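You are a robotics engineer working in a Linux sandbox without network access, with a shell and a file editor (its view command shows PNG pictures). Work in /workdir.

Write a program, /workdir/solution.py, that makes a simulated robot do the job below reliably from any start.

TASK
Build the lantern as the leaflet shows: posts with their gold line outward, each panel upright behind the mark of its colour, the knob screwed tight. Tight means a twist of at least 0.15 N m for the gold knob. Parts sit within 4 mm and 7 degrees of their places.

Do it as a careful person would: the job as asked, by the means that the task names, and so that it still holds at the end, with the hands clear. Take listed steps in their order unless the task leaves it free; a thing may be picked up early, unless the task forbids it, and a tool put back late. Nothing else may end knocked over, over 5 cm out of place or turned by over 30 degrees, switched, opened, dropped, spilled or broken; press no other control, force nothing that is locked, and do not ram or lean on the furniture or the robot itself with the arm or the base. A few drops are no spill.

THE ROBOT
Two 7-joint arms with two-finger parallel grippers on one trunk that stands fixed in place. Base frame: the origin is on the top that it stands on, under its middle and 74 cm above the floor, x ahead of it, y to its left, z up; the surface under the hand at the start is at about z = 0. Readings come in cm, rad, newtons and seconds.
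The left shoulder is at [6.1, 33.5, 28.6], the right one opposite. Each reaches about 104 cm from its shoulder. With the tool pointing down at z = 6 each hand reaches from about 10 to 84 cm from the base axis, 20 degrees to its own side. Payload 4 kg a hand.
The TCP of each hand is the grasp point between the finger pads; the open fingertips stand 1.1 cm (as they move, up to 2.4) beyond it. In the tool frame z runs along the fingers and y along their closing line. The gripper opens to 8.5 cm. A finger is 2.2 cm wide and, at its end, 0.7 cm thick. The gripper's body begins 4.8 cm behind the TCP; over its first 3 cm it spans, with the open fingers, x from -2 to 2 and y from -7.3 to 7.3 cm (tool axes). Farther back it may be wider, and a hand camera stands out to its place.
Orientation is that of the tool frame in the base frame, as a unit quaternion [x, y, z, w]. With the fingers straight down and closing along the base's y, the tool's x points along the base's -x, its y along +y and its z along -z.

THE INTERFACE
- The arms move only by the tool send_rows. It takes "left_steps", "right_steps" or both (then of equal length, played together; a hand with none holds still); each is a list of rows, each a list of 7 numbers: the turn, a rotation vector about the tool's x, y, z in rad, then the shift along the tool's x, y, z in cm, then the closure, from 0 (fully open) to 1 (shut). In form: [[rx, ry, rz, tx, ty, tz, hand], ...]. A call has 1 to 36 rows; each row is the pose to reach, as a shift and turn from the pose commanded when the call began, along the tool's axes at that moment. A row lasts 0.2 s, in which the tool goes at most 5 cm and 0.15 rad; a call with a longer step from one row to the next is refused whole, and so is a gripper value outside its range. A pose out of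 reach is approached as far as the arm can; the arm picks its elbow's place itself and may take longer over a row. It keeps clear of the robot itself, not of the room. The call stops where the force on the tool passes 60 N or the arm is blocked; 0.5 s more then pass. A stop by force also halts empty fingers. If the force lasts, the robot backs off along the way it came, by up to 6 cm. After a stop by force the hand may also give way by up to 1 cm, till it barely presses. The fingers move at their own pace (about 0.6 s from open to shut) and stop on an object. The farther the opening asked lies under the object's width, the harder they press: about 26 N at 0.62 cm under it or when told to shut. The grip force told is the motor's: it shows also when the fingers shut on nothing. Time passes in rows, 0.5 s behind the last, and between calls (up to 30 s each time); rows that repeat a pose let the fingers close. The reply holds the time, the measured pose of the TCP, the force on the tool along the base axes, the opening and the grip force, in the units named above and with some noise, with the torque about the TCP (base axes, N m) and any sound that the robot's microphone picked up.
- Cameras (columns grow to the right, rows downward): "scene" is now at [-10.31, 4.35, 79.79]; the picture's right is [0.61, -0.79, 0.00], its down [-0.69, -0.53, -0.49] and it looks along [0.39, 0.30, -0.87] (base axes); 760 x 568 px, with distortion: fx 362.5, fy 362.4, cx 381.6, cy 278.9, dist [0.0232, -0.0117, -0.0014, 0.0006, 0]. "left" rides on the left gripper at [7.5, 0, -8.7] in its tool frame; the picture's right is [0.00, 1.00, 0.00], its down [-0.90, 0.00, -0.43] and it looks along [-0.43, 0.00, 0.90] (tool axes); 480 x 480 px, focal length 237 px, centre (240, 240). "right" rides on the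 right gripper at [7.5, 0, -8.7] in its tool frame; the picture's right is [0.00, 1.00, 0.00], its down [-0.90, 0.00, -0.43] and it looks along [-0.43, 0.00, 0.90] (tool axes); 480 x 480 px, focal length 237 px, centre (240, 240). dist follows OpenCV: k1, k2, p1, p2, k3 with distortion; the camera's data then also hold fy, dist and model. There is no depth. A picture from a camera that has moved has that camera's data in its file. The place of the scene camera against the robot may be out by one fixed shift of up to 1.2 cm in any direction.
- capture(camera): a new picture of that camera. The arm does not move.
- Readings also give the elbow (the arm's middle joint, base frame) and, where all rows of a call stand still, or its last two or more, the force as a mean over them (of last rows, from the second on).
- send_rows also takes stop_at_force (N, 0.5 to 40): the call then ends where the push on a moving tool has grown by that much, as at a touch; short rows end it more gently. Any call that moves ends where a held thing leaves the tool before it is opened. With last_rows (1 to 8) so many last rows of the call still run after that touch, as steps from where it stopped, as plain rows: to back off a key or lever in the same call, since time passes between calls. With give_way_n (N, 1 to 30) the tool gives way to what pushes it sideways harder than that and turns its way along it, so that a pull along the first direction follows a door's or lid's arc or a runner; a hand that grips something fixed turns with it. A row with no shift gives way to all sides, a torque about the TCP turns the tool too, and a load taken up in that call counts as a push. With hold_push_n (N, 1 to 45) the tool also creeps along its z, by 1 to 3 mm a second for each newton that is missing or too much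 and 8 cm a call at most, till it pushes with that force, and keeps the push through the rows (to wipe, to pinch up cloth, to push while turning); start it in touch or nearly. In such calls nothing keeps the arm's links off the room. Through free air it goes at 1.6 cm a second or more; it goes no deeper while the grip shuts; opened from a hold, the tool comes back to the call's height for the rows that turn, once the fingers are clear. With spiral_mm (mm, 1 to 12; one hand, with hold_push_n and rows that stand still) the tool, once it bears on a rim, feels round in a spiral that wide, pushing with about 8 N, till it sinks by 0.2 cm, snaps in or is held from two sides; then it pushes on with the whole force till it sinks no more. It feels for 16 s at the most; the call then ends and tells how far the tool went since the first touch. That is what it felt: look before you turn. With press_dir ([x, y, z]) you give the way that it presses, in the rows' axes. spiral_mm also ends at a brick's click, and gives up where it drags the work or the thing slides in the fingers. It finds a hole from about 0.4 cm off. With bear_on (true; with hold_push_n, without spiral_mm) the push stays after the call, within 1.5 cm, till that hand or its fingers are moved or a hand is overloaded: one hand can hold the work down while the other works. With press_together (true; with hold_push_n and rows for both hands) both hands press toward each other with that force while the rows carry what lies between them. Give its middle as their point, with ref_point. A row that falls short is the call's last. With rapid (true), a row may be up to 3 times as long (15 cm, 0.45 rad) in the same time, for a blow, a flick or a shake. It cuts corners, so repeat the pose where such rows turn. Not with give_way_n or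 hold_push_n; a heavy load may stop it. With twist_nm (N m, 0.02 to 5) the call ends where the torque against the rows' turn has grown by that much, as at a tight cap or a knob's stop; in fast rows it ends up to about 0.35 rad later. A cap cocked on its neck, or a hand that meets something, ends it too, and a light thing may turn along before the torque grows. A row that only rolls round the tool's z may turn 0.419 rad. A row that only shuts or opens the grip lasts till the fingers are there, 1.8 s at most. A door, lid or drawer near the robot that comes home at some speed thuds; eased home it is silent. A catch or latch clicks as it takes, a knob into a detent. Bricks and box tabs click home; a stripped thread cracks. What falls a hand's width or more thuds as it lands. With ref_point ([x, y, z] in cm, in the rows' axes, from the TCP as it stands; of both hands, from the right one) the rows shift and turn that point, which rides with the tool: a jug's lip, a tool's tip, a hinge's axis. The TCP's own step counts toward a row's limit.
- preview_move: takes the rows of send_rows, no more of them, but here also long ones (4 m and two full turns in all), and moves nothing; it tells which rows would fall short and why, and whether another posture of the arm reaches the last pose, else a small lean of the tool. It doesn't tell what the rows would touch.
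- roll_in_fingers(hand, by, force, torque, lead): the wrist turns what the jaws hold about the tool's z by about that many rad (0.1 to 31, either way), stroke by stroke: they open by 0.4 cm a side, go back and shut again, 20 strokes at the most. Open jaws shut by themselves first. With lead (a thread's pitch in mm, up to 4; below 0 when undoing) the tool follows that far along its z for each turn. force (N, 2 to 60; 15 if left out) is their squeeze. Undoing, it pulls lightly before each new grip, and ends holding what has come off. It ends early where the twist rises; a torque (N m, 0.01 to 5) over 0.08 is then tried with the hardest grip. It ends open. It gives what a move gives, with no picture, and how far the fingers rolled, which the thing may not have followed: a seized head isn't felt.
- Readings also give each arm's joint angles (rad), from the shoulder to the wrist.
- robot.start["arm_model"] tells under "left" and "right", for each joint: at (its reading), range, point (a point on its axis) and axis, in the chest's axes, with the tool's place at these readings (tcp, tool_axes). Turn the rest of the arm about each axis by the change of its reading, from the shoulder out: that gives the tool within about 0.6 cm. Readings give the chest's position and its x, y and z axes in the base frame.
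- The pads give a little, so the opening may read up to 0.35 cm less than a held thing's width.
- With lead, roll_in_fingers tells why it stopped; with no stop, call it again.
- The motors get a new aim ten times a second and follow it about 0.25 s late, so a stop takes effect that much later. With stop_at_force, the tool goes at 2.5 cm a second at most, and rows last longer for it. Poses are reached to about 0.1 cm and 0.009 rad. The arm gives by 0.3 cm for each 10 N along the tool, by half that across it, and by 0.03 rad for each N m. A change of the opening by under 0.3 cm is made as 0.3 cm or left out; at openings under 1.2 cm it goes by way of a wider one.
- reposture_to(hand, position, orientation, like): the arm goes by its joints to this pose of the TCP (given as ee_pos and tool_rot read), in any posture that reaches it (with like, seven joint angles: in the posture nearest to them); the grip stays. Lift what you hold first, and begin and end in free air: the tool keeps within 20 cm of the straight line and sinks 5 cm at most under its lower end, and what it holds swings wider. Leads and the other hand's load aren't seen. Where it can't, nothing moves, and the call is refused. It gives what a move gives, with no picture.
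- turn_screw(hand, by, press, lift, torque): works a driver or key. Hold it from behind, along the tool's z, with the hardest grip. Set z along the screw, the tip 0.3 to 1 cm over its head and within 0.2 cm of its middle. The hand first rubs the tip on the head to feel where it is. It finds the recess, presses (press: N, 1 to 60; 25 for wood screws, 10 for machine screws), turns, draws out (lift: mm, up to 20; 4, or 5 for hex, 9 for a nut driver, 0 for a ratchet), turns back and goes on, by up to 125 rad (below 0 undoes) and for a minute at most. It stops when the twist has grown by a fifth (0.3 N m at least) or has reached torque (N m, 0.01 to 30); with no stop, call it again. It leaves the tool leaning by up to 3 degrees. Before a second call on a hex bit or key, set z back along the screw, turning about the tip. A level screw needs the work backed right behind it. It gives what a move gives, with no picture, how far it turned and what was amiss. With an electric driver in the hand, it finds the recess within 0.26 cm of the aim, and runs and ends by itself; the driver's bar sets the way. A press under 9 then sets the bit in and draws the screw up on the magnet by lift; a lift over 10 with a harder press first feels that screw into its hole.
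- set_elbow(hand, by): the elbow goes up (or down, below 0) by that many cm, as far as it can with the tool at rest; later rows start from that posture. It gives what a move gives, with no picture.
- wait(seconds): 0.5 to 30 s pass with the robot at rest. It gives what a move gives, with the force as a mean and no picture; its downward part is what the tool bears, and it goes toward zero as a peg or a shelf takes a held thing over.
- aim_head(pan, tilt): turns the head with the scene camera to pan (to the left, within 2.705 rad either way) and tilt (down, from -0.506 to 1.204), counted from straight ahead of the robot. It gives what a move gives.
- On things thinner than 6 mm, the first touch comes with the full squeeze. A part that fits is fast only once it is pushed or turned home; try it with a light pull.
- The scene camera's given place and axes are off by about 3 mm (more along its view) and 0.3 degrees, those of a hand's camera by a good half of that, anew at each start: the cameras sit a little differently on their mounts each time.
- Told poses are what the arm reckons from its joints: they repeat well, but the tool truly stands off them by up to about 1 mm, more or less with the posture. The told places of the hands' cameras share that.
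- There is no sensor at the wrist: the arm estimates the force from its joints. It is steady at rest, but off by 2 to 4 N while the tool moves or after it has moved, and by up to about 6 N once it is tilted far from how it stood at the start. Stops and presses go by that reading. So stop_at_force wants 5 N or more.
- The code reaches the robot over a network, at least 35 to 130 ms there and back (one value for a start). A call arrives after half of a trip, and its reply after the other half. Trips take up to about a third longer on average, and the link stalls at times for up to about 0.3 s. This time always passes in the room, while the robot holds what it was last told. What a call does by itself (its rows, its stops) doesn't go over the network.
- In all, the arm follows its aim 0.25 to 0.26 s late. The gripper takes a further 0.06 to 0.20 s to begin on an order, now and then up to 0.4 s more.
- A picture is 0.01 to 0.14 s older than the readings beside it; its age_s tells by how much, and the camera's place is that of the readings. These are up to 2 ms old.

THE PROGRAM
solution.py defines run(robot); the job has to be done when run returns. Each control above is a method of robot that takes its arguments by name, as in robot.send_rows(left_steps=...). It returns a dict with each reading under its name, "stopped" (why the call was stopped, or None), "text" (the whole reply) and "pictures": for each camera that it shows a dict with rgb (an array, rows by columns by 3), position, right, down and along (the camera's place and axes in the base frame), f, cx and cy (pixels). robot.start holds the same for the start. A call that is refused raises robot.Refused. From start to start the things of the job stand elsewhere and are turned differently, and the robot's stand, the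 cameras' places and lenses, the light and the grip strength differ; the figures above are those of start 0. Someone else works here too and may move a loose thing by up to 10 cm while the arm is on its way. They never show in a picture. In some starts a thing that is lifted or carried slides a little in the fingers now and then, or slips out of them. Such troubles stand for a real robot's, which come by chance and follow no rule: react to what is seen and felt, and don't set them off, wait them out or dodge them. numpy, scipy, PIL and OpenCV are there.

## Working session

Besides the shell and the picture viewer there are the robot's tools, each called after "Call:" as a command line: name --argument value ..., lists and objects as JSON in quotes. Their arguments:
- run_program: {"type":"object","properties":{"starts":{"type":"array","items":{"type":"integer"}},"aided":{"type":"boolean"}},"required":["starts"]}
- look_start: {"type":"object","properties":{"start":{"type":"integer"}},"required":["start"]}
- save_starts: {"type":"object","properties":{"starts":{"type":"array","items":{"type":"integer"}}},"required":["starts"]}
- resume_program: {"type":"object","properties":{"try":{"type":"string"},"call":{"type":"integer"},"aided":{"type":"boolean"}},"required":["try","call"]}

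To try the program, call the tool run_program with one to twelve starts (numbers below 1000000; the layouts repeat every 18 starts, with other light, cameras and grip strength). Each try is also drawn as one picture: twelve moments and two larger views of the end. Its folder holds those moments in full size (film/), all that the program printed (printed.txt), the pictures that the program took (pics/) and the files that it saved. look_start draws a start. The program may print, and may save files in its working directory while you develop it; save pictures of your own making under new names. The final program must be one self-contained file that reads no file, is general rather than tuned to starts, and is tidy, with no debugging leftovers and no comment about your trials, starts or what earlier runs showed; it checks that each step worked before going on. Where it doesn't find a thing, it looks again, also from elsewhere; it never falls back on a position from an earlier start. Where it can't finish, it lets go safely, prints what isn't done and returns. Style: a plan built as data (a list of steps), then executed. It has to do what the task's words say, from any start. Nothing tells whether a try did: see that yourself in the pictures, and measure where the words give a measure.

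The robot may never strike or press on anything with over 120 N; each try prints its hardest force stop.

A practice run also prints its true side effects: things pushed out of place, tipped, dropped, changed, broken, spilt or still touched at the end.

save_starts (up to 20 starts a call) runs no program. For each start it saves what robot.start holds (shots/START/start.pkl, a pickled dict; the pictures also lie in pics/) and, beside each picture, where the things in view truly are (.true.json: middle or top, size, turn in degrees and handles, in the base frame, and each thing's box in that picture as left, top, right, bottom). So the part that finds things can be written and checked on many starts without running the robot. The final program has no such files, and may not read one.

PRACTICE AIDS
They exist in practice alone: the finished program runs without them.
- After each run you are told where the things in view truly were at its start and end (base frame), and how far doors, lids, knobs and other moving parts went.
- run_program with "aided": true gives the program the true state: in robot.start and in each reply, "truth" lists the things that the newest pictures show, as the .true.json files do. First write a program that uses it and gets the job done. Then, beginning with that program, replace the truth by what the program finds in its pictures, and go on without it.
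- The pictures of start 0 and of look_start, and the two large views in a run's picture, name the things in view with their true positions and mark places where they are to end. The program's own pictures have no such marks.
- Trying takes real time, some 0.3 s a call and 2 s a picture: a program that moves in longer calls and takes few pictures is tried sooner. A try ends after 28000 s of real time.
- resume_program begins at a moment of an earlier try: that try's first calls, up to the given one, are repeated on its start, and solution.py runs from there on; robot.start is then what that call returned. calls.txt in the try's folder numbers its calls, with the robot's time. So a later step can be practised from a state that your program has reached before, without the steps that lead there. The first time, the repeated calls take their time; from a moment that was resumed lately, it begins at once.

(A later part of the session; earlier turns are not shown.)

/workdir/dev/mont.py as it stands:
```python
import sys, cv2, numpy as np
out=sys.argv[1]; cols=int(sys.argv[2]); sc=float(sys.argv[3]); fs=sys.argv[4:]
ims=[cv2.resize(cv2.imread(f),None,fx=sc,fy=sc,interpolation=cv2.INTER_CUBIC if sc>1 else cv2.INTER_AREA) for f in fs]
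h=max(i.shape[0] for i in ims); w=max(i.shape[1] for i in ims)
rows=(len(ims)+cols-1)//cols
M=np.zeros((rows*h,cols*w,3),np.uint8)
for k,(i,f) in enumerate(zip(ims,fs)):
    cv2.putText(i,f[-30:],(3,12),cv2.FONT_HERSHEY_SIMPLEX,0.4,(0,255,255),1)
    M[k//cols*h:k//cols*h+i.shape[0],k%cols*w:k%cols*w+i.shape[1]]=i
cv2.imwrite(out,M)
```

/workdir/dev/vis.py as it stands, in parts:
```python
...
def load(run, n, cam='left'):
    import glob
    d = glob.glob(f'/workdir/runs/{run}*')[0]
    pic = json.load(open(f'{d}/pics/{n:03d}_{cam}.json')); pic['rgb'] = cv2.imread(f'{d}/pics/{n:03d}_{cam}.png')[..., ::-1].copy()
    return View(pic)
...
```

View /workdir/dev/a.png

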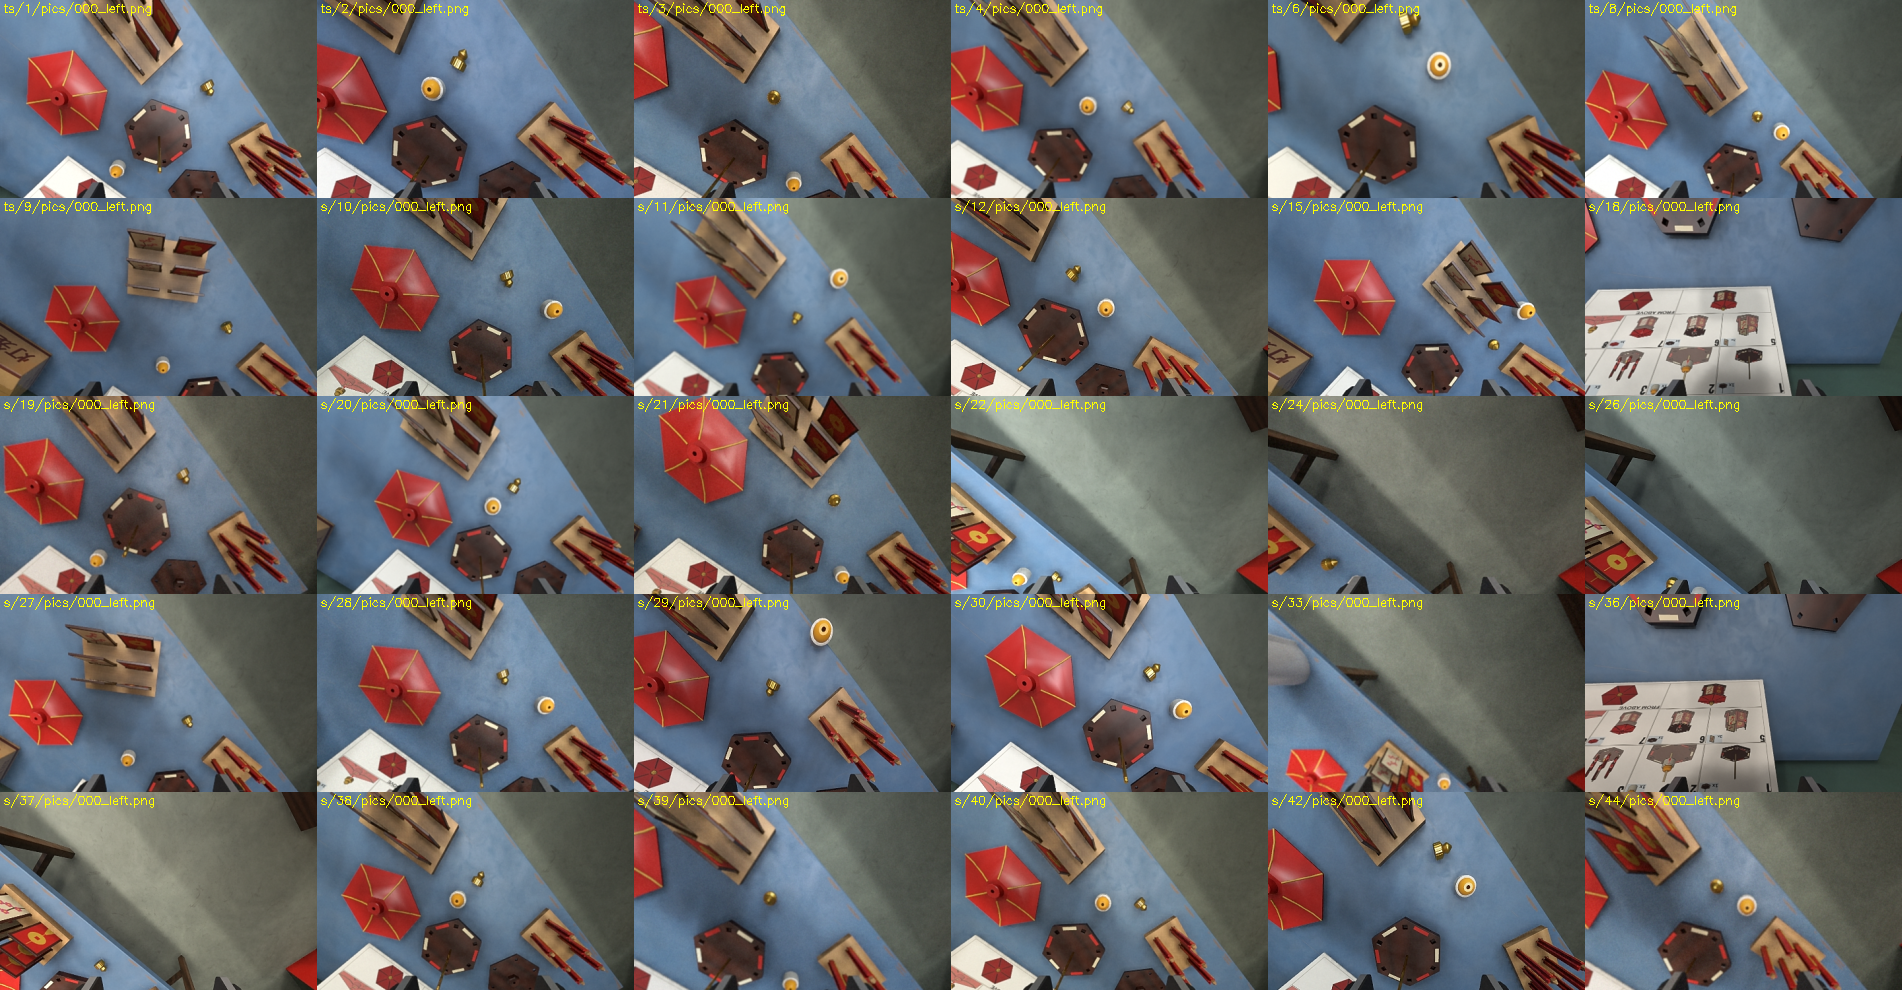

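```bash
cd /workdir; ls; ls dev runs; cat dev/kin.py; cat dev/vis.py
```

```text
dev
pics
runs
shots
solution.py
start0
dev:
a.png
b.png
base.py
cal0.pkl
cal12.pkl
crop.py
kin.py
m1.png
m2.png
mont.py
t1.py
t2.py
t3.py
t4.py
t5.py
vis.py

runs:
002_start1
003_start0
004_start0
005_start12
006_start12
007_start1
007_start12
007_start2
007_start3
007_start4
007_start6
import numpy as np, cv2, pickle
from scipy.spatial.transform import Rotation as Rot
np.set_printoptions(precision=3, suppress=True, linewidth=160)

def turn(axis, angle):
    return cv2.Rodrigues(np.asarray(axis, float) * angle)[0]
def rotvec(R):
    return Rot.from_matrix(R).as_rotvec()
X, Y, Z = np.eye(3)
def down(yaw, lean=0.0):
    return turn(Z, yaw) @ turn(Y, np.pi - lean)

class Chain:
    def __init__(s, start, side):
        m = start['arm_model'][side]
        C, o = np.array(start['chest axes'], float).T, np.array(start['chest position'], float)
        s.at = np.array(m['at']); s.lo, s.hi = np.array(m['range']).T
        s.points = np.array(m['point']) @ C.T + o
        s.axes = np.array(m['axis']) @ C.T; s.axes /= np.linalg.norm(s.axes, axis=1)[:, None]
        s.tcp = C @ m['tcp'] + o
        s.tool = Rot.from_matrix(C @ np.array(m['tool_axes']).T).as_matrix()
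    def fk(s, q):
        R, t = np.eye(3), np.zeros(3); P, A = np.empty((7, 3)), np.empty((7, 3))
        for i in range(7):
            P[i], A[i] = R @ s.points[i] + t, R @ s.axes[i]
            R = R @ turn(s.axes[i], q[i] - s.at[i]); t = P[i] - R @ s.points[i]
        return R @ s.tcp + t, R @ s.tool, P, A
    def ik(s, p, R, q, free=(0, 1, 3, 4, 5, 6), margin=0.06):
        q = np.array(q, float); free = list(free)
        for _ in range(40):
            p1, R1, P, A = s.fk(q)
            e = np.r_[(p - p1) / 30, cv2.Rodrigues(R @ R1.T)[0].ravel()]
            if np.abs(e).max() < 3e-4: return q
            J = np.c_[np.cross(A, p1 - P) / 30, A].T[:, free]
            d = J.T @ np.linalg.solve(J @ J.T + 1e-4 * np.eye(6), e)
            q[free] += d * min(1, 0.5 / np.abs(d).max())
            q[6] = (q[6] + np.pi) % (2 * np.pi) - np.pi
            q[:6] = np.clip(q[:6], s.lo[:6] + margin, s.hi[:6] - margin)
        return None
    def postures(s, p, R, swivels=(0, -0.4, 0.4, -0.8, 0.8)):
        w = p - R[:, 2] * 31 - s.points[0]
        out = []
        for j3 in swivels:
            q = s.ik(p, R, [-np.arctan2(w[1], w[0]) * -s.axes[0][2], 0.3, j3, 1.5, 0, 1.3, 0])
            if q is not None and abs(q[6]) < s.hi[6] - 0.1: out.append(q)
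        return out

class Arm:
    def __init__(s, robot, side, shots):
        s.robot, s.side, s.shots = robot, side, shots
        s.chain = Chain(robot.start, side)
        s.r = robot.start
        s.sync(); s.grip = 0.0
    @property
    def q(s): return np.array(s.r[s.side + '_joint angles'])
    def meas(s):
        return np.array(s.r[s.side + '_ee_pos'], float), Rot.from_quat(s.r[s.side + '_tool_rot']).as_matrix()
    def sync(s): s.p, s.R = s.meas()
    def say(s, tag=''):
        p, R = s.meas(); g = lambda k: s.r[s.side + '_' + k]
        extra = [l for l in s.r['text'].split('\n') if not l.startswith(('left', 'right', 'chest', 'head', 'time'))]
        print(tag, 't', s.r['time_s'], 'p', p, 'err', p - s.p, 'rerr', rotvec(R @ s.R.T), 'F', g('wrist_force'), 'T', g('ft_torque'), 'w', g('gripper_width'), g('finger_force'), 'q', s.q, extra)
    def send(s, poses, **kw):
        rows = [list(rotvec(s.R.T @ R)) + list(s.R.T @ (p - s.p)) + [g] for p, R, g in poses]
        rows = [[float(v) for v in r] for r in rows]
        s.r = s.robot.send_rows(**{s.side + '_steps': rows}, **kw)
        s.p, s.R, s.grip = poses[-1]
        if s.r['stopped']:
            s.say('STOP'); s.sync()
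        return s.r
    def go(s, p=None, R=None, w=None, step=3.0, turn_=0.14, hold=1, **kw):
        p = s.p if p is None else np.array(p, float); R = s.R if R is None else R; g = s.grip if w is None else 1 - w / 8.5
        rv = rotvec(s.R.T @ R)
        n = int(max(1, np.ceil(np.linalg.norm(p - s.p) / step), np.ceil(np.linalg.norm(rv) / turn_)))
        poses = [(s.p + (p - s.p) * k / n, s.R @ turn(rv, k / n), g) for k in range(1, n + 1)]
        poses += [poses[-1]] * hold
        for i in range(0, len(poses), 20):
            s.send(poses[i:i + 20], **kw)
            if s.r['stopped']: break
        return s.r
    def jump(s, p, R):
        p = np.array(p, float)
        qs = s.chain.postures(p, R)
        kw = dict(like=[float(v) for v in qs[0]]) if qs else {}
        s.r = s.robot.reposture_to(hand=s.side, position=[float(v) for v in p], orientation=[float(v) for v in Rot.from_matrix(R).as_quat()], **kw)
        s.p, s.R = p, R
        s.say('jump ' + str(qs[0] if qs else None))
    def shot(s, cam=None):
        r = s.robot.capture(camera=cam or s.side)
        r['left'] = s.r
        s.shots.append(r)
        return r
import numpy as np, cv2, pickle
from scipy.spatial.transform import Rotation as Rot
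from scipy.optimize import least_squares
from scipy.ndimage import map_coordinates
np.set_printoptions(precision=3, suppress=True, linewidth=160)
class View:
    def __init__(s, pic, cal=None):
        s.rgb = pic['rgb']; s.img = cv2.GaussianBlur(s.rgb.astype(np.float32), (0, 0), 0.6)
        s.p0 = np.array(pic['position'], float)
        s.R0 = Rot.from_matrix(np.array([pic['right'], pic['down'], pic['along']]).T).as_matrix()
        s.f, s.c = pic['f'], np.array([pic['cx'], pic['cy']]) - 0.5
        s.set(np.zeros(6) if cal is None else cal)
    def set(s, cal):
        s.p = s.p0 + s.R0 @ cal[:3]; s.R = s.R0 @ Rot.from_rotvec(cal[3:6]).as_matrix()
    def px(s, X):
        q = (np.asarray(X) - s.p) @ s.R
        return q[..., :2] / q[..., 2:] * s.f + s.c
    def ray(s, uv):
        uv = np.asarray(uv, float)
        return np.concatenate([(uv - s.c) / s.f, np.ones(uv.shape[:-1] + (1,))], -1) @ s.R.T
    def at(s, uv, img=None):
        img = s.img if img is None else img
        return np.stack([map_coordinates(img[..., k], [uv[..., 1], uv[..., 0]], order=1, mode='nearest') for k in range(3)], -1)
    def rect(s, o, ex, ey, w, h, res):
        u, v = np.meshgrid(np.arange(-w, w, res), -np.arange(-h, h, res))
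        uv = s.px(np.asarray(o) + u[..., None] * ex + v[..., None] * ey).astype(np.float32)
        return cv2.remap(s.rgb, uv[..., 0], uv[..., 1], cv2.INTER_CUBIC)
def grid(im, w, h, res, step=1.0):
    im = im.copy()
    for x in np.arange(-np.floor(w / step) * step, w, step):
        for y in np.arange(-np.floor(h / step) * step, h, step):
            cv2.circle(im, (int(round((x + w) / res)), int(round((h - y) / res))), 2 if abs(x) + abs(y) > 1e-6 else 4, (0, 255, 0), -1)
    return im
def save(name, ims, cols):
    h = max(i.shape[0] for i in ims); w = max(i.shape[1] for i in ims); rows = (len(ims) + cols - 1) // cols
    M = np.zeros((rows * h, cols * w, 3), np.uint8)
    for k, i in enumerate(ims): M[k // cols * h:k // cols * h + i.shape[0], k % cols * w:k % cols * w + i.shape[1]] = i
    cv2.imwrite(name, M[..., ::-1])
def Rz(a): return Rot.from_euler('z', a).as_matrix()
def edges_measure(v, segs, reach, n=8):
    A, B = segs[:, 0], segs[:, 1]
    t = (np.arange(n) + 0.5) / n * 0.7 + 0.15
    X = A[:, None] + (B - A)[:, None] * t[None, :, None]
    uv = v.px(X); d = v.px(B) - v.px(A); nrm = np.stack([-d[:, 1], d[:, 0]], 1); nrm /= np.linalg.norm(nrm, axis=1)[:, None]
    s = np.arange(-reach, reach + 0.01, 0.25)
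    P = uv[:, :, None] + nrm[:, None, None] * s[None, None, :, None]
    prof = v.at(P).mean(1)
    g = np.linalg.norm(prof[:, 4:] - prof[:, :-4], axis=-1); s = s[2:-2]
    k = g.argmax(1); 
    w = np.clip(g - 0.6 * g.max(1, keepdims=True), 0, None) * (abs(s[None] - s[k][:, None]) < 1.6)
    off = (w * s).sum(1) / w.sum(1)
    mid = v.px((A + B) / 2)
    ok = (uv.min((1, 2)) > 3) & (uv[..., 0].max(1) < 476) & (uv[..., 1].max(1) < 272) & (g.max(1) > 6)
    return mid + nrm * off[:, None], nrm, ok
def poly(pts, split=1):
    pts = np.array(pts, float); out = []
    for a, b in zip(pts, np.roll(pts, -1, 0)):
        for k in range(split): out.append([a + (b - a) * k / split, a + (b - a) * (k + 1) / split])
    return out
def fit(views, model, x0, free, cal=None, fitcal=False, reaches=(5, 3, 2, 2), verbose=True):
    x = dict(x0); cal = np.zeros(6) if cal is None else np.array(cal)
    for reach in reaches:
        M = []
        for v in views:
            v.set(cal); S, vis = model(x, v); m, n, ok = edges_measure(v, S, reach); M.append((m, n, ok & vis))
        def res(q):
            y = dict(x); y.update(zip(free, q)); c = q[len(free):] if fitcal else cal; out = []
            for v, (m, n, ok) in zip(views, M):
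                v.set(c); S, _ = model(y, v); out.append((((v.px(S.mean(1)) - m) * n).sum(1))[ok])
            if fitcal: out.append(c / np.array([.2] * 3 + [.004] * 3) * 0.3)
            return np.concatenate(out)
        r = least_squares(res, [x[k] for k in free] + (list(cal) if fitcal else []), loss='soft_l1', f_scale=0.2)
        x.update(zip(free, r.x)); cal = r.x[len(free):] if fitcal else cal
    if verbose: print({k: round(float(x[k]), 3) for k in free}, 'cal', cal[:3], cal[3:] * 1000, 'mad', np.median(abs(r.fun)), len(r.fun))
    for v in views: v.set(cal)
    return x, cal
def draw(v, S, sc=3):
    im = cv2.resize(v.rgb, None, fx=sc, fy=sc, interpolation=cv2.INTER_CUBIC)
    for a, b in (v.px(S) + 0.5) * sc - 0.5:
        cv2.line(im, tuple((a * 16).astype(int)), tuple((b * 16).astype(int)), (0, 255, 0), 1, cv2.LINE_AA, 4)
    return im
def place(S, x): return np.array(S) @ Rz(x['a']).T + [x['x'], x['y'], 0]
def foot(x, v):
    S = []; z = x['z']
    S += poly([Rz(np.pi / 6 + k * np.pi / 3) @ [x['R'], 0, z] for k in range(6)] if x.get('o') else [Rz(k * np.pi / 3) @ [x['R'], 0, z] for k in range(6)], 2)
    vis = []
    for k in range(6):
        R = Rz(k * np.pi / 3); r, w, w2 = x['hr'], x['hw'], x['hw2']
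        S += poly([R @ p for p in ([r - w, -w2, z], [r + w, -w2, z], [r + w, w2, z], [r - w, w2, z])])
        R = Rz(k * np.pi / 3 + np.pi / 6); r, w, l = x['mr'], x['mw'], x['ml']
        S += poly([R @ p for p in ([r - w, -l, z], [r + w, -l, z], [r + w, l, z], [r - w, l, z])])
    return place(S, x), np.ones(len(S), bool)
import json
def load(run, n, cam='left'):
    import glob
    d = glob.glob(f'/workdir/runs/{run}*')[0]
    pic = json.load(open(f'{d}/pics/{n:03d}_{cam}.json')); pic['rgb'] = cv2.imread(f'{d}/pics/{n:03d}_{cam}.png')[..., ::-1].copy()
    return View(pic)
def foot2(x, v):
    S, vis = foot(x, v); vis[:12] = False
    return S, vis
FOOT = dict(z=2.0, R=9.2, hr=7.2, hw=.6, hw2=.6, mr=7.24, mw=.45, ml=1.85)
def ngon(r, z, n, a0=0, split=1): return poly([Rz(a0 + k * 2 * np.pi / n) @ [r, 0, z] for k in range(n)], split)
def crown(x, v):
    S = ngon(x['R'], x['z'], 6, split=2)
    for k in range(6):
        R = Rz(k * np.pi / 3); r, w, z = x['hr'], x['hw'], x['z']
        S += poly([R @ p for p in ([r - w, -w, z], [r + w, -w, z], [r + w, w, z], [r - w, w, z])])
    S += ngon(x['br'], x['bz'], 6) + ngon(x['cr'], x['bz'], 6)
    return place(S, x), np.ones(len(S), bool)
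def block(x, v):
    l, w, z = x['l'], x['w'], x['z']
    S = poly([[l, w, z], [-l, w, z], [-l, -w, z], [l, -w, z]], 4)
    return place(S, x), np.ones(len(S), bool)
def roof(x, v):
    S = ngon(x['R'], x['z'], 6, split=2) + ngon(x['br'], x['bz'], 12) + ngon(x['cr'], x['bz'], 6)
    return place(S, x), np.ones(len(S), bool)
```

```bash
cd /workdir; cat solution.py; ls shots/1 shots/1/pics; cat shots/1/pics/000_left.true.json | head -c 3000
```

```text
import numpy as np, cv2, pickle
from scipy.spatial.transform import Rotation as Rot
np.set_printoptions(precision=3, suppress=True, linewidth=160)

def turn(axis, angle):
    return cv2.Rodrigues(np.asarray(axis, float) * angle)[0]
def rotvec(R):
    return Rot.from_matrix(R).as_rotvec()
X, Y, Z = np.eye(3)
def down(yaw, lean=0.0):
    return turn(Z, yaw) @ turn(Y, np.pi - lean)

class Chain:
    def __init__(s, start, side):
        m = start['arm_model'][side]
        C, o = np.array(start['chest axes'], float).T, np.array(start['chest position'], float)
        s.at = np.array(m['at']); s.lo, s.hi = np.array(m['range']).T
        s.points = np.array(m['point']) @ C.T + o
        s.axes = np.array(m['axis']) @ C.T; s.axes /= np.linalg.norm(s.axes, axis=1)[:, None]
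        s.tcp = C @ m['tcp'] + o
        s.tool = Rot.from_matrix(C @ np.array(m['tool_axes']).T).as_matrix()
    def fk(s, q):
        R, t = np.eye(3), np.zeros(3); P, A = np.empty((7, 3)), np.empty((7, 3))
        for i in range(7):
            P[i], A[i] = R @ s.points[i] + t, R @ s.axes[i]
            R = R @ turn(s.axes[i], q[i] - s.at[i]); t = P[i] - R @ s.points[i]
        return R @ s.tcp + t, R @ s.tool, P, A
    def ik(s, p, R, q, free=(0, 1, 3, 4, 5, 6), margin=0.06):
        q = np.array(q, float); free = list(free)
        for _ in range(40):
            p1, R1, P, A = s.fk(q)
            e = np.r_[(p - p1) / 30, cv2.Rodrigues(R @ R1.T)[0].ravel()]
            if np.abs(e).max() < 3e-4: return q
            J = np.c_[np.cross(A, p1 - P) / 30, A].T[:, free]
            d = J.T @ np.linalg.solve(J @ J.T + 1e-4 * np.eye(6), e)
            q[free] += d * min(1, 0.5 / np.abs(d).max())
            q[6] = (q[6] + np.pi) % (2 * np.pi) - np.pi
            q[:6] = np.clip(q[:6], s.lo[:6] + margin, s.hi[:6] - margin)
        return None
    def postures(s, p, R, swivels=(0, -0.4, 0.4, -0.8, 0.8)):
        w = p - R[:, 2] * 31 - s.points[0]
        out = []
        for j3 in swivels:
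            q = s.ik(p, R, [-np.arctan2(w[1], w[0]) * -s.axes[0][2], 0.3, j3, 1.5, 0, 1.3, 0])
            if q is not None and abs(q[6]) < s.hi[6] - 0.1: out.append(q)
        return out

class Arm:
    def __init__(s, robot, side, shots):
        s.robot, s.side, s.shots = robot, side, shots
        s.chain = Chain(robot.start, side)
        s.r = robot.start
        s.sync(); s.grip = 0.0
    @property
    def q(s): return np.array(s.r[s.side + '_joint angles'])
    def meas(s):
        return np.array(s.r[s.side + '_ee_pos'], float), Rot.from_quat(s.r[s.side + '_tool_rot']).as_matrix()
    def sync(s): s.p, s.R = s.meas()
    def say(s, tag=''):
        p, R = s.meas(); g = lambda k: s.r[s.side + '_' + k]
        extra = [l for l in s.r['text'].split('\n') if not l.startswith(('left', 'right', 'chest', 'head', 'time'))]
        print(tag, 't', s.r['time_s'], 'p', p, 'err', p - s.p, 'rerr', rotvec(R @ s.R.T), 'F', g('wrist_force'), 'T', g('ft_torque'), 'w', g('gripper_width'), g('finger_force'), 'q', s.q, extra)
    def send(s, poses, **kw):
        rows = [list(rotvec(s.R.T @ R)) + list(s.R.T @ (p - s.p)) + [g] for p, R, g in poses]
        rows = [[float(v) for v in r] for r in rows]
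        s.r = s.robot.send_rows(**{s.side + '_steps': rows}, **kw)
        s.p, s.R, s.grip = poses[-1]
        if s.r['stopped']:
            s.say('STOP'); s.sync()
        return s.r
    def go(s, p=None, R=None, w=None, step=3.0, turn_=0.14, hold=1, **kw):
        p = s.p if p is None else np.array(p, float); R = s.R if R is None else R; g = s.grip if w is None else 1 - w / 8.5
        rv = rotvec(s.R.T @ R)
        n = int(max(1, np.ceil(np.linalg.norm(p - s.p) / step), np.ceil(np.linalg.norm(rv) / turn_)))
        poses = [(s.p + (p - s.p) * k / n, s.R @ turn(rv, k / n), g) for k in range(1, n + 1)]
        poses += [poses[-1]] * hold
        for i in range(0, len(poses), 20):
            s.send(poses[i:i + 20], **kw)
            if s.r['stopped']: break
        return s.r
    def jump(s, p, R):
        p = np.array(p, float)
        qs = s.chain.postures(p, R)
        kw = dict(like=[float(v) for v in qs[0]]) if qs else {}
        s.r = s.robot.reposture_to(hand=s.side, position=[float(v) for v in p], orientation=[float(v) for v in Rot.from_matrix(R).as_quat()], **kw)
        s.p, s.R = p, R
        s.say('jump ' + str(qs[0] if qs else None))
    def shot(s, cam=None):
        r = s.robot.capture(camera=cam or s.side)
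        r['left'] = s.r
        s.shots.append(r)
        return r

def run(robot):
    shots = []
    L = Arm(robot, 'left', shots)
    rad = np.radians
    L.go(L.p + [0, 0, 32 - L.p[2]])
    L.go([40, 55, 32]); L.say('row')
    L.jump([40, 55, 32], down(-0.5))
    L.go(R=down(-3.0), turn_=0.4); L.say('pure roll')
    L.go([30, 62, 32], down(-2.5)); L.say('row')
    T = L.shot()['truth']
    def near(name, xy):
        c = [t for t in L.shot()['truth'] if name in t['name']]
        return min(c, key=lambda t: np.hypot(*(np.array(t['centre'][:2]) - xy))) if c else None
    T = T + robot.start['truth']
    posts = [t for t in T if 'post' in t['name']]
    p0 = min(posts, key=lambda t: np.hypot(t['centre'][0] - 6, t['centre'][1] - 33))
    roof = [t for t in T if 'roof' in t['name']][0]
    for name, t, z, w0, dy in [('post', p0, 12.6, 3.2, 90 - 360)] * 7 + [('roof', roof, 5.6, 6.5, None)] * 7:
        xy = np.array(t['centre'][:2]); yaw = rad(t['yaw'] + dy) if dy else -3.0
        L.go([L.p[0], L.p[1], 29]); L.go([xy[0], xy[1], 29], down(yaw))
        L.go([xy[0], xy[1], z + 6], w=w0)
        u = near(name, xy); xy = np.array(u['centre'][:2]); t['centre'] = u['centre']
        if u['tilt'] > 5: print('lost', u); continue
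        L.go([xy[0], xy[1], z + 6])
        L.go([xy[0], xy[1], z], step=2, stop_at_force=15)
        L.go(w=0, hold=4)
        log = []
        for p in ([xy[0], xy[1], z + 3], [xy[0], xy[1], 28], [xy[0] - 10, xy[1] - 3, 31], [xy[0], xy[1], 28], [xy[0], xy[1], z + 3]):
            L.go(p)
            if len(log) in (0, 2, 4):
                v = near(name, xy); m = L.meas()
                log.append((v and (m[1].T @ (np.array(v['centre']) - m[0])).round(2).tolist(), v and v['tilt'], v and v['yaw'], L.r['left_gripper_width']))
            else: log.append(L.r['left_gripper_width'])
        print(name, L.r['time_s'], log)
        L.go([xy[0], xy[1], z - 0.1], step=1, stop_at_force=8)
        L.go(w=w0, hold=3)
    L.say('end')
shots/1:
pics
start.pkl

shots/1/pics:
000_left.json
000_left.png
000_left.true.json
000_right.json
000_right.png
000_right.true.json
000_scene.json
000_scene.png
000_scene.true.json
{"time_s": 0.0, "things": [{"name": "lantern foot", "centre": [47.2, 51.0, 9.9], "size": [18.4, 15.9, 19.7], "yaw": 131.0, "tilt": 0, "foot_top_z": [0.0, 19.7], "box": [188, 150, 291, 263]}, {"name": "lantern lamp", "centre": [56.7, 39.3, 2.4], "size": [4.0, 3.8, 4.8], "yaw": 118.0, "tilt": 0, "foot_top_z": [0.0, 4.8], "box": [166, 242, 191, 269]}, {"name": "lantern post", "centre": [56.0, 83.3, 7.6], "size": [1.6, 2.2, 13.6], "yaw": 126.0, "tilt": 0, "foot_top_z": [0.9, 14.4], "box": [413, 249, 478, 297]}, {"name": "red lantern panel", "centre": [25.5, 51.9, 6.0], "size": [6.2, 0.4, 10.8], "yaw": -140.0, "tilt": 2, "foot_top_z": [0.6, 11.4], "box": [230, 0, 274, 71]}, {"name": "lantern post", "centre": [51.6, 80.0, 7.6], "size": [1.6, 2.2, 13.6], "yaw": 126.0, "tilt": 0, "foot_top_z": [0.9, 14.4], "box": [401, 227, 468, 270]}, {"name": "cream lantern panel", "centre":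 [19.0, 46.5, 6.0], "size": [6.2, 0.4, 10.8], "yaw": -140.0, "tilt": 2, "foot_top_z": [0.6, 11.4], "box": [213, 0, 221, 8]}, {"name": "lantern post", "centre": [47.1, 76.8, 7.6], "size": [1.6, 2.2, 13.6], "yaw": 126.0, "tilt": 0, "foot_top_z": [0.9, 14.4], "box": [390, 202, 457, 240]}, {"name": "red lantern panel", "centre": [28.0, 48.8, 6.0], "size": [6.2, 0.4, 10.8], "yaw": -140.0, "tilt": 2, "foot_top_z": [0.6, 11.4], "box": [198, 15, 243, 93]}, {"name": "lantern post", "centre": [58.9, 79.2, 7.6], "size": [1.6, 2.2, 13.6], "yaw": 126.0, "tilt": 0, "foot_top_z": [0.9, 14.4], "box": [385, 263, 441, 313]}, {"name": "cream lantern panel", "centre": [21.6, 43.4, 6.0], "size": [6.2, 0.4, 10.8], "yaw": -140.0, "tilt": 2, "foot_top_z": [0.6, 11.4], "box": [170, 0, 198, 35]}, {"name": "lantern post", "centre": [54.5, 76.0, 7.6], "size": [1.6, 2.2, 13.6], "yaw": 126.0, "tilt": 0, "foot_top_z": [0.9, 14.4], "box": [374, 242, 429, 288]}, {"name": "red lantern panel", "centre": [30.6, 45.8, 6.0], "size": [6.2, 0.4, 10.8], "yaw": -140.0, "tilt": 2, "foot_top_z": [0.6, 11.4], "box": [169, 49, 219, 114]}, {"name": "lantern post", "centre": [50.0, 72.8, 7.6], "size": [1.6, 2.2, 13.6], "yaw": 126.0, "tilt": 0, "foot_top_z": [0.9, 14.4], "box": [361, 218, 415, 260]}, {"name": "cream lantern panel", "centre": [24.2, 40.4, 6.0], "size": [6.2, 0.4, 10.8], "yaw": -140.0, "tilt": 2, "foot_top_z": [0.6, 11.4], "box": [128, 0, 174, 59]}, {"name": "lantern crown", "centre": [65.8, 62.8, 1.4], "size": [18.0, 15.7, 2.8], "yaw": -154.0, "tilt": 0, "foot_top_z": [0.0, 2.8], "box": [254, 256, 333, 322]}, {"name": "lantern roof", "centre": [37.8, 29.0, 2.3], "size": [20.0, 17.3, 4.6], "yaw": -142.0, "tilt": 0, "foot_top_z": [0.0, 4.6], "box": [40, 76, 164, 205]}]}
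```

View /workdir/start0/pics/000_scene.png

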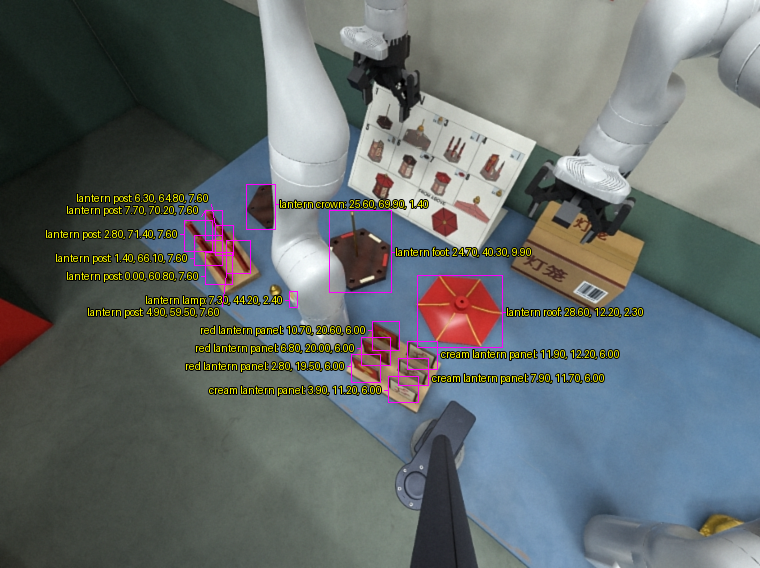

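```bash
cd /workdir; python dev/mont.py dev/a.png 3 0.8 shots/{1,2,3,4,5,6,7,8,9}/pics/000_scene.png; python dev/mont.py dev/b.png 3 0.8 shots/{10,11,12,13,14,15,16,17,18}/pics/000_scene.png; python - <<'E'
import pickle,json,glob,numpy as np
for s in range(18):
    T={}
    for f in glob.glob(f'shots/{s}/pics/*.true.json'):
        for t in json.load(open(f))['things']:
            T[(t['name'],tuple(t['centre']))]=t
    out=[]
    for n in ['foot','lamp','crown','roof','knob','post rack','panel holder','leaflet','carton']:
        c=[t for t in T.values() if n in t['name']]
        out.append(n[:6]+':'+(' '.join('%d,%d/%d'%(t['centre'][0],t['centre'][1],t['yaw']) for t in c)))
    print(s,' | '.join(out))
    if s==0: print(set(t['name'] for t in T.values()))
E
```

```text
0 foot:24,40/29 | lamp:7,44/-159 | crown:25,69/143 | roof:28,12/1 | knob: | post r: | panel : | leafle: | carton:
{'cream lantern panel', 'lantern roof', 'lantern foot', 'lantern post', 'lantern crown', 'red lantern panel', 'lantern lamp'}
1 foot:47,51/131 | lamp:56,39/118 | crown:65,62/-154 | roof:37,29/-142 | knob: | post r: | panel : | leafle: | carton:
2 foot:54,48/44 | lamp:40,50/-42 | crown:65,67/-122 | roof:41,30/134 | knob: | post r: | panel : | leafle: | carton:
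3 foot:52,47/53 | lamp:58,62/121 | crown:71,71/-126 | roof:29,28/-133 | knob: | post r: | panel : | leafle: | carton:
4 foot:52,44/-147 | lamp:38,52/-73 | crown:67,64/-142 | roof:35,27/-141 | knob: | post r: | panel : | leafle: | carton:
5 foot:62,51/-39 | lamp:49,62/-144 | crown:73,71/-127 | roof:40,31/47 | knob: | post r: | panel : | leafle: | carton:
6 foot:53,48/1 | lamp:37,60/-148 | crown:76,64/-131 | roof:37,22/43 | knob: | post r: | panel : | leafle: | carton:
7 foot:55,49/70 | lamp:67,87/173 | crown:74,67/-126 | roof:34,28/-53 | knob: | post r: | panel : | leafle: | carton:
8 foot:53,53/-46 | lamp:40,66/84 | crown:80,62/-44 | roof:36,27/-46 | knob: | post r: | panel : | leafle: | carton:
9 foot:68,61/-23 | lamp:55,48/17 | crown:82,85/16 | roof:42,26/30 | knob: | post r: | panel : | leafle: | carton:
10 foot:52,47/65 | lamp:40,63/-148 | crown:71,63/-168 | roof:36,28/145 | knob:34,53/112 | post r: | panel : | leafle: | carton:
11 foot:57,51/34 | lamp:30,65/-173 | crown:74,73/99 | roof:38,33/-141 | knob: | post r: | panel : | leafle: | carton:
12 foot:48,48/132 | lamp:41,62/-155 | crown:66,60/-47 | roof:36,29/-120 | knob:33,55/-138 | post r: | panel : | leafle: | carton:
13 foot:50,48/-61 | lamp:41,65/-166 | crown:80,60/170 | roof:35,27/-110 | knob:33,58/-160 | post r: | panel : | leafle: | carton:43,-4/-132
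14 foot:50,49/35 | lamp:42,64/107 | crown:75,71/-93 | roof:36,25/55 | knob: | post r: | panel : | leafle: | carton:
15 foot:56,49/-148 | lamp:39,71/1 | crown:80,71/-162 | roof:37,30/-150 | knob: | post r: | panel : | leafle: | carton:
16 foot:47,42/123 | lamp:43,67/-136 | crown:70,63/173 | roof:37,17/42 | knob:38,59/-138 | post r: | panel : | leafle: | carton:
17 foot:56,49/161 | lamp:36,51/138 | crown:72,66/33 | roof:34,29/148 | knob:41,57/-33 | post r: | panel : | leafle: | carton:43,-4/-132
```

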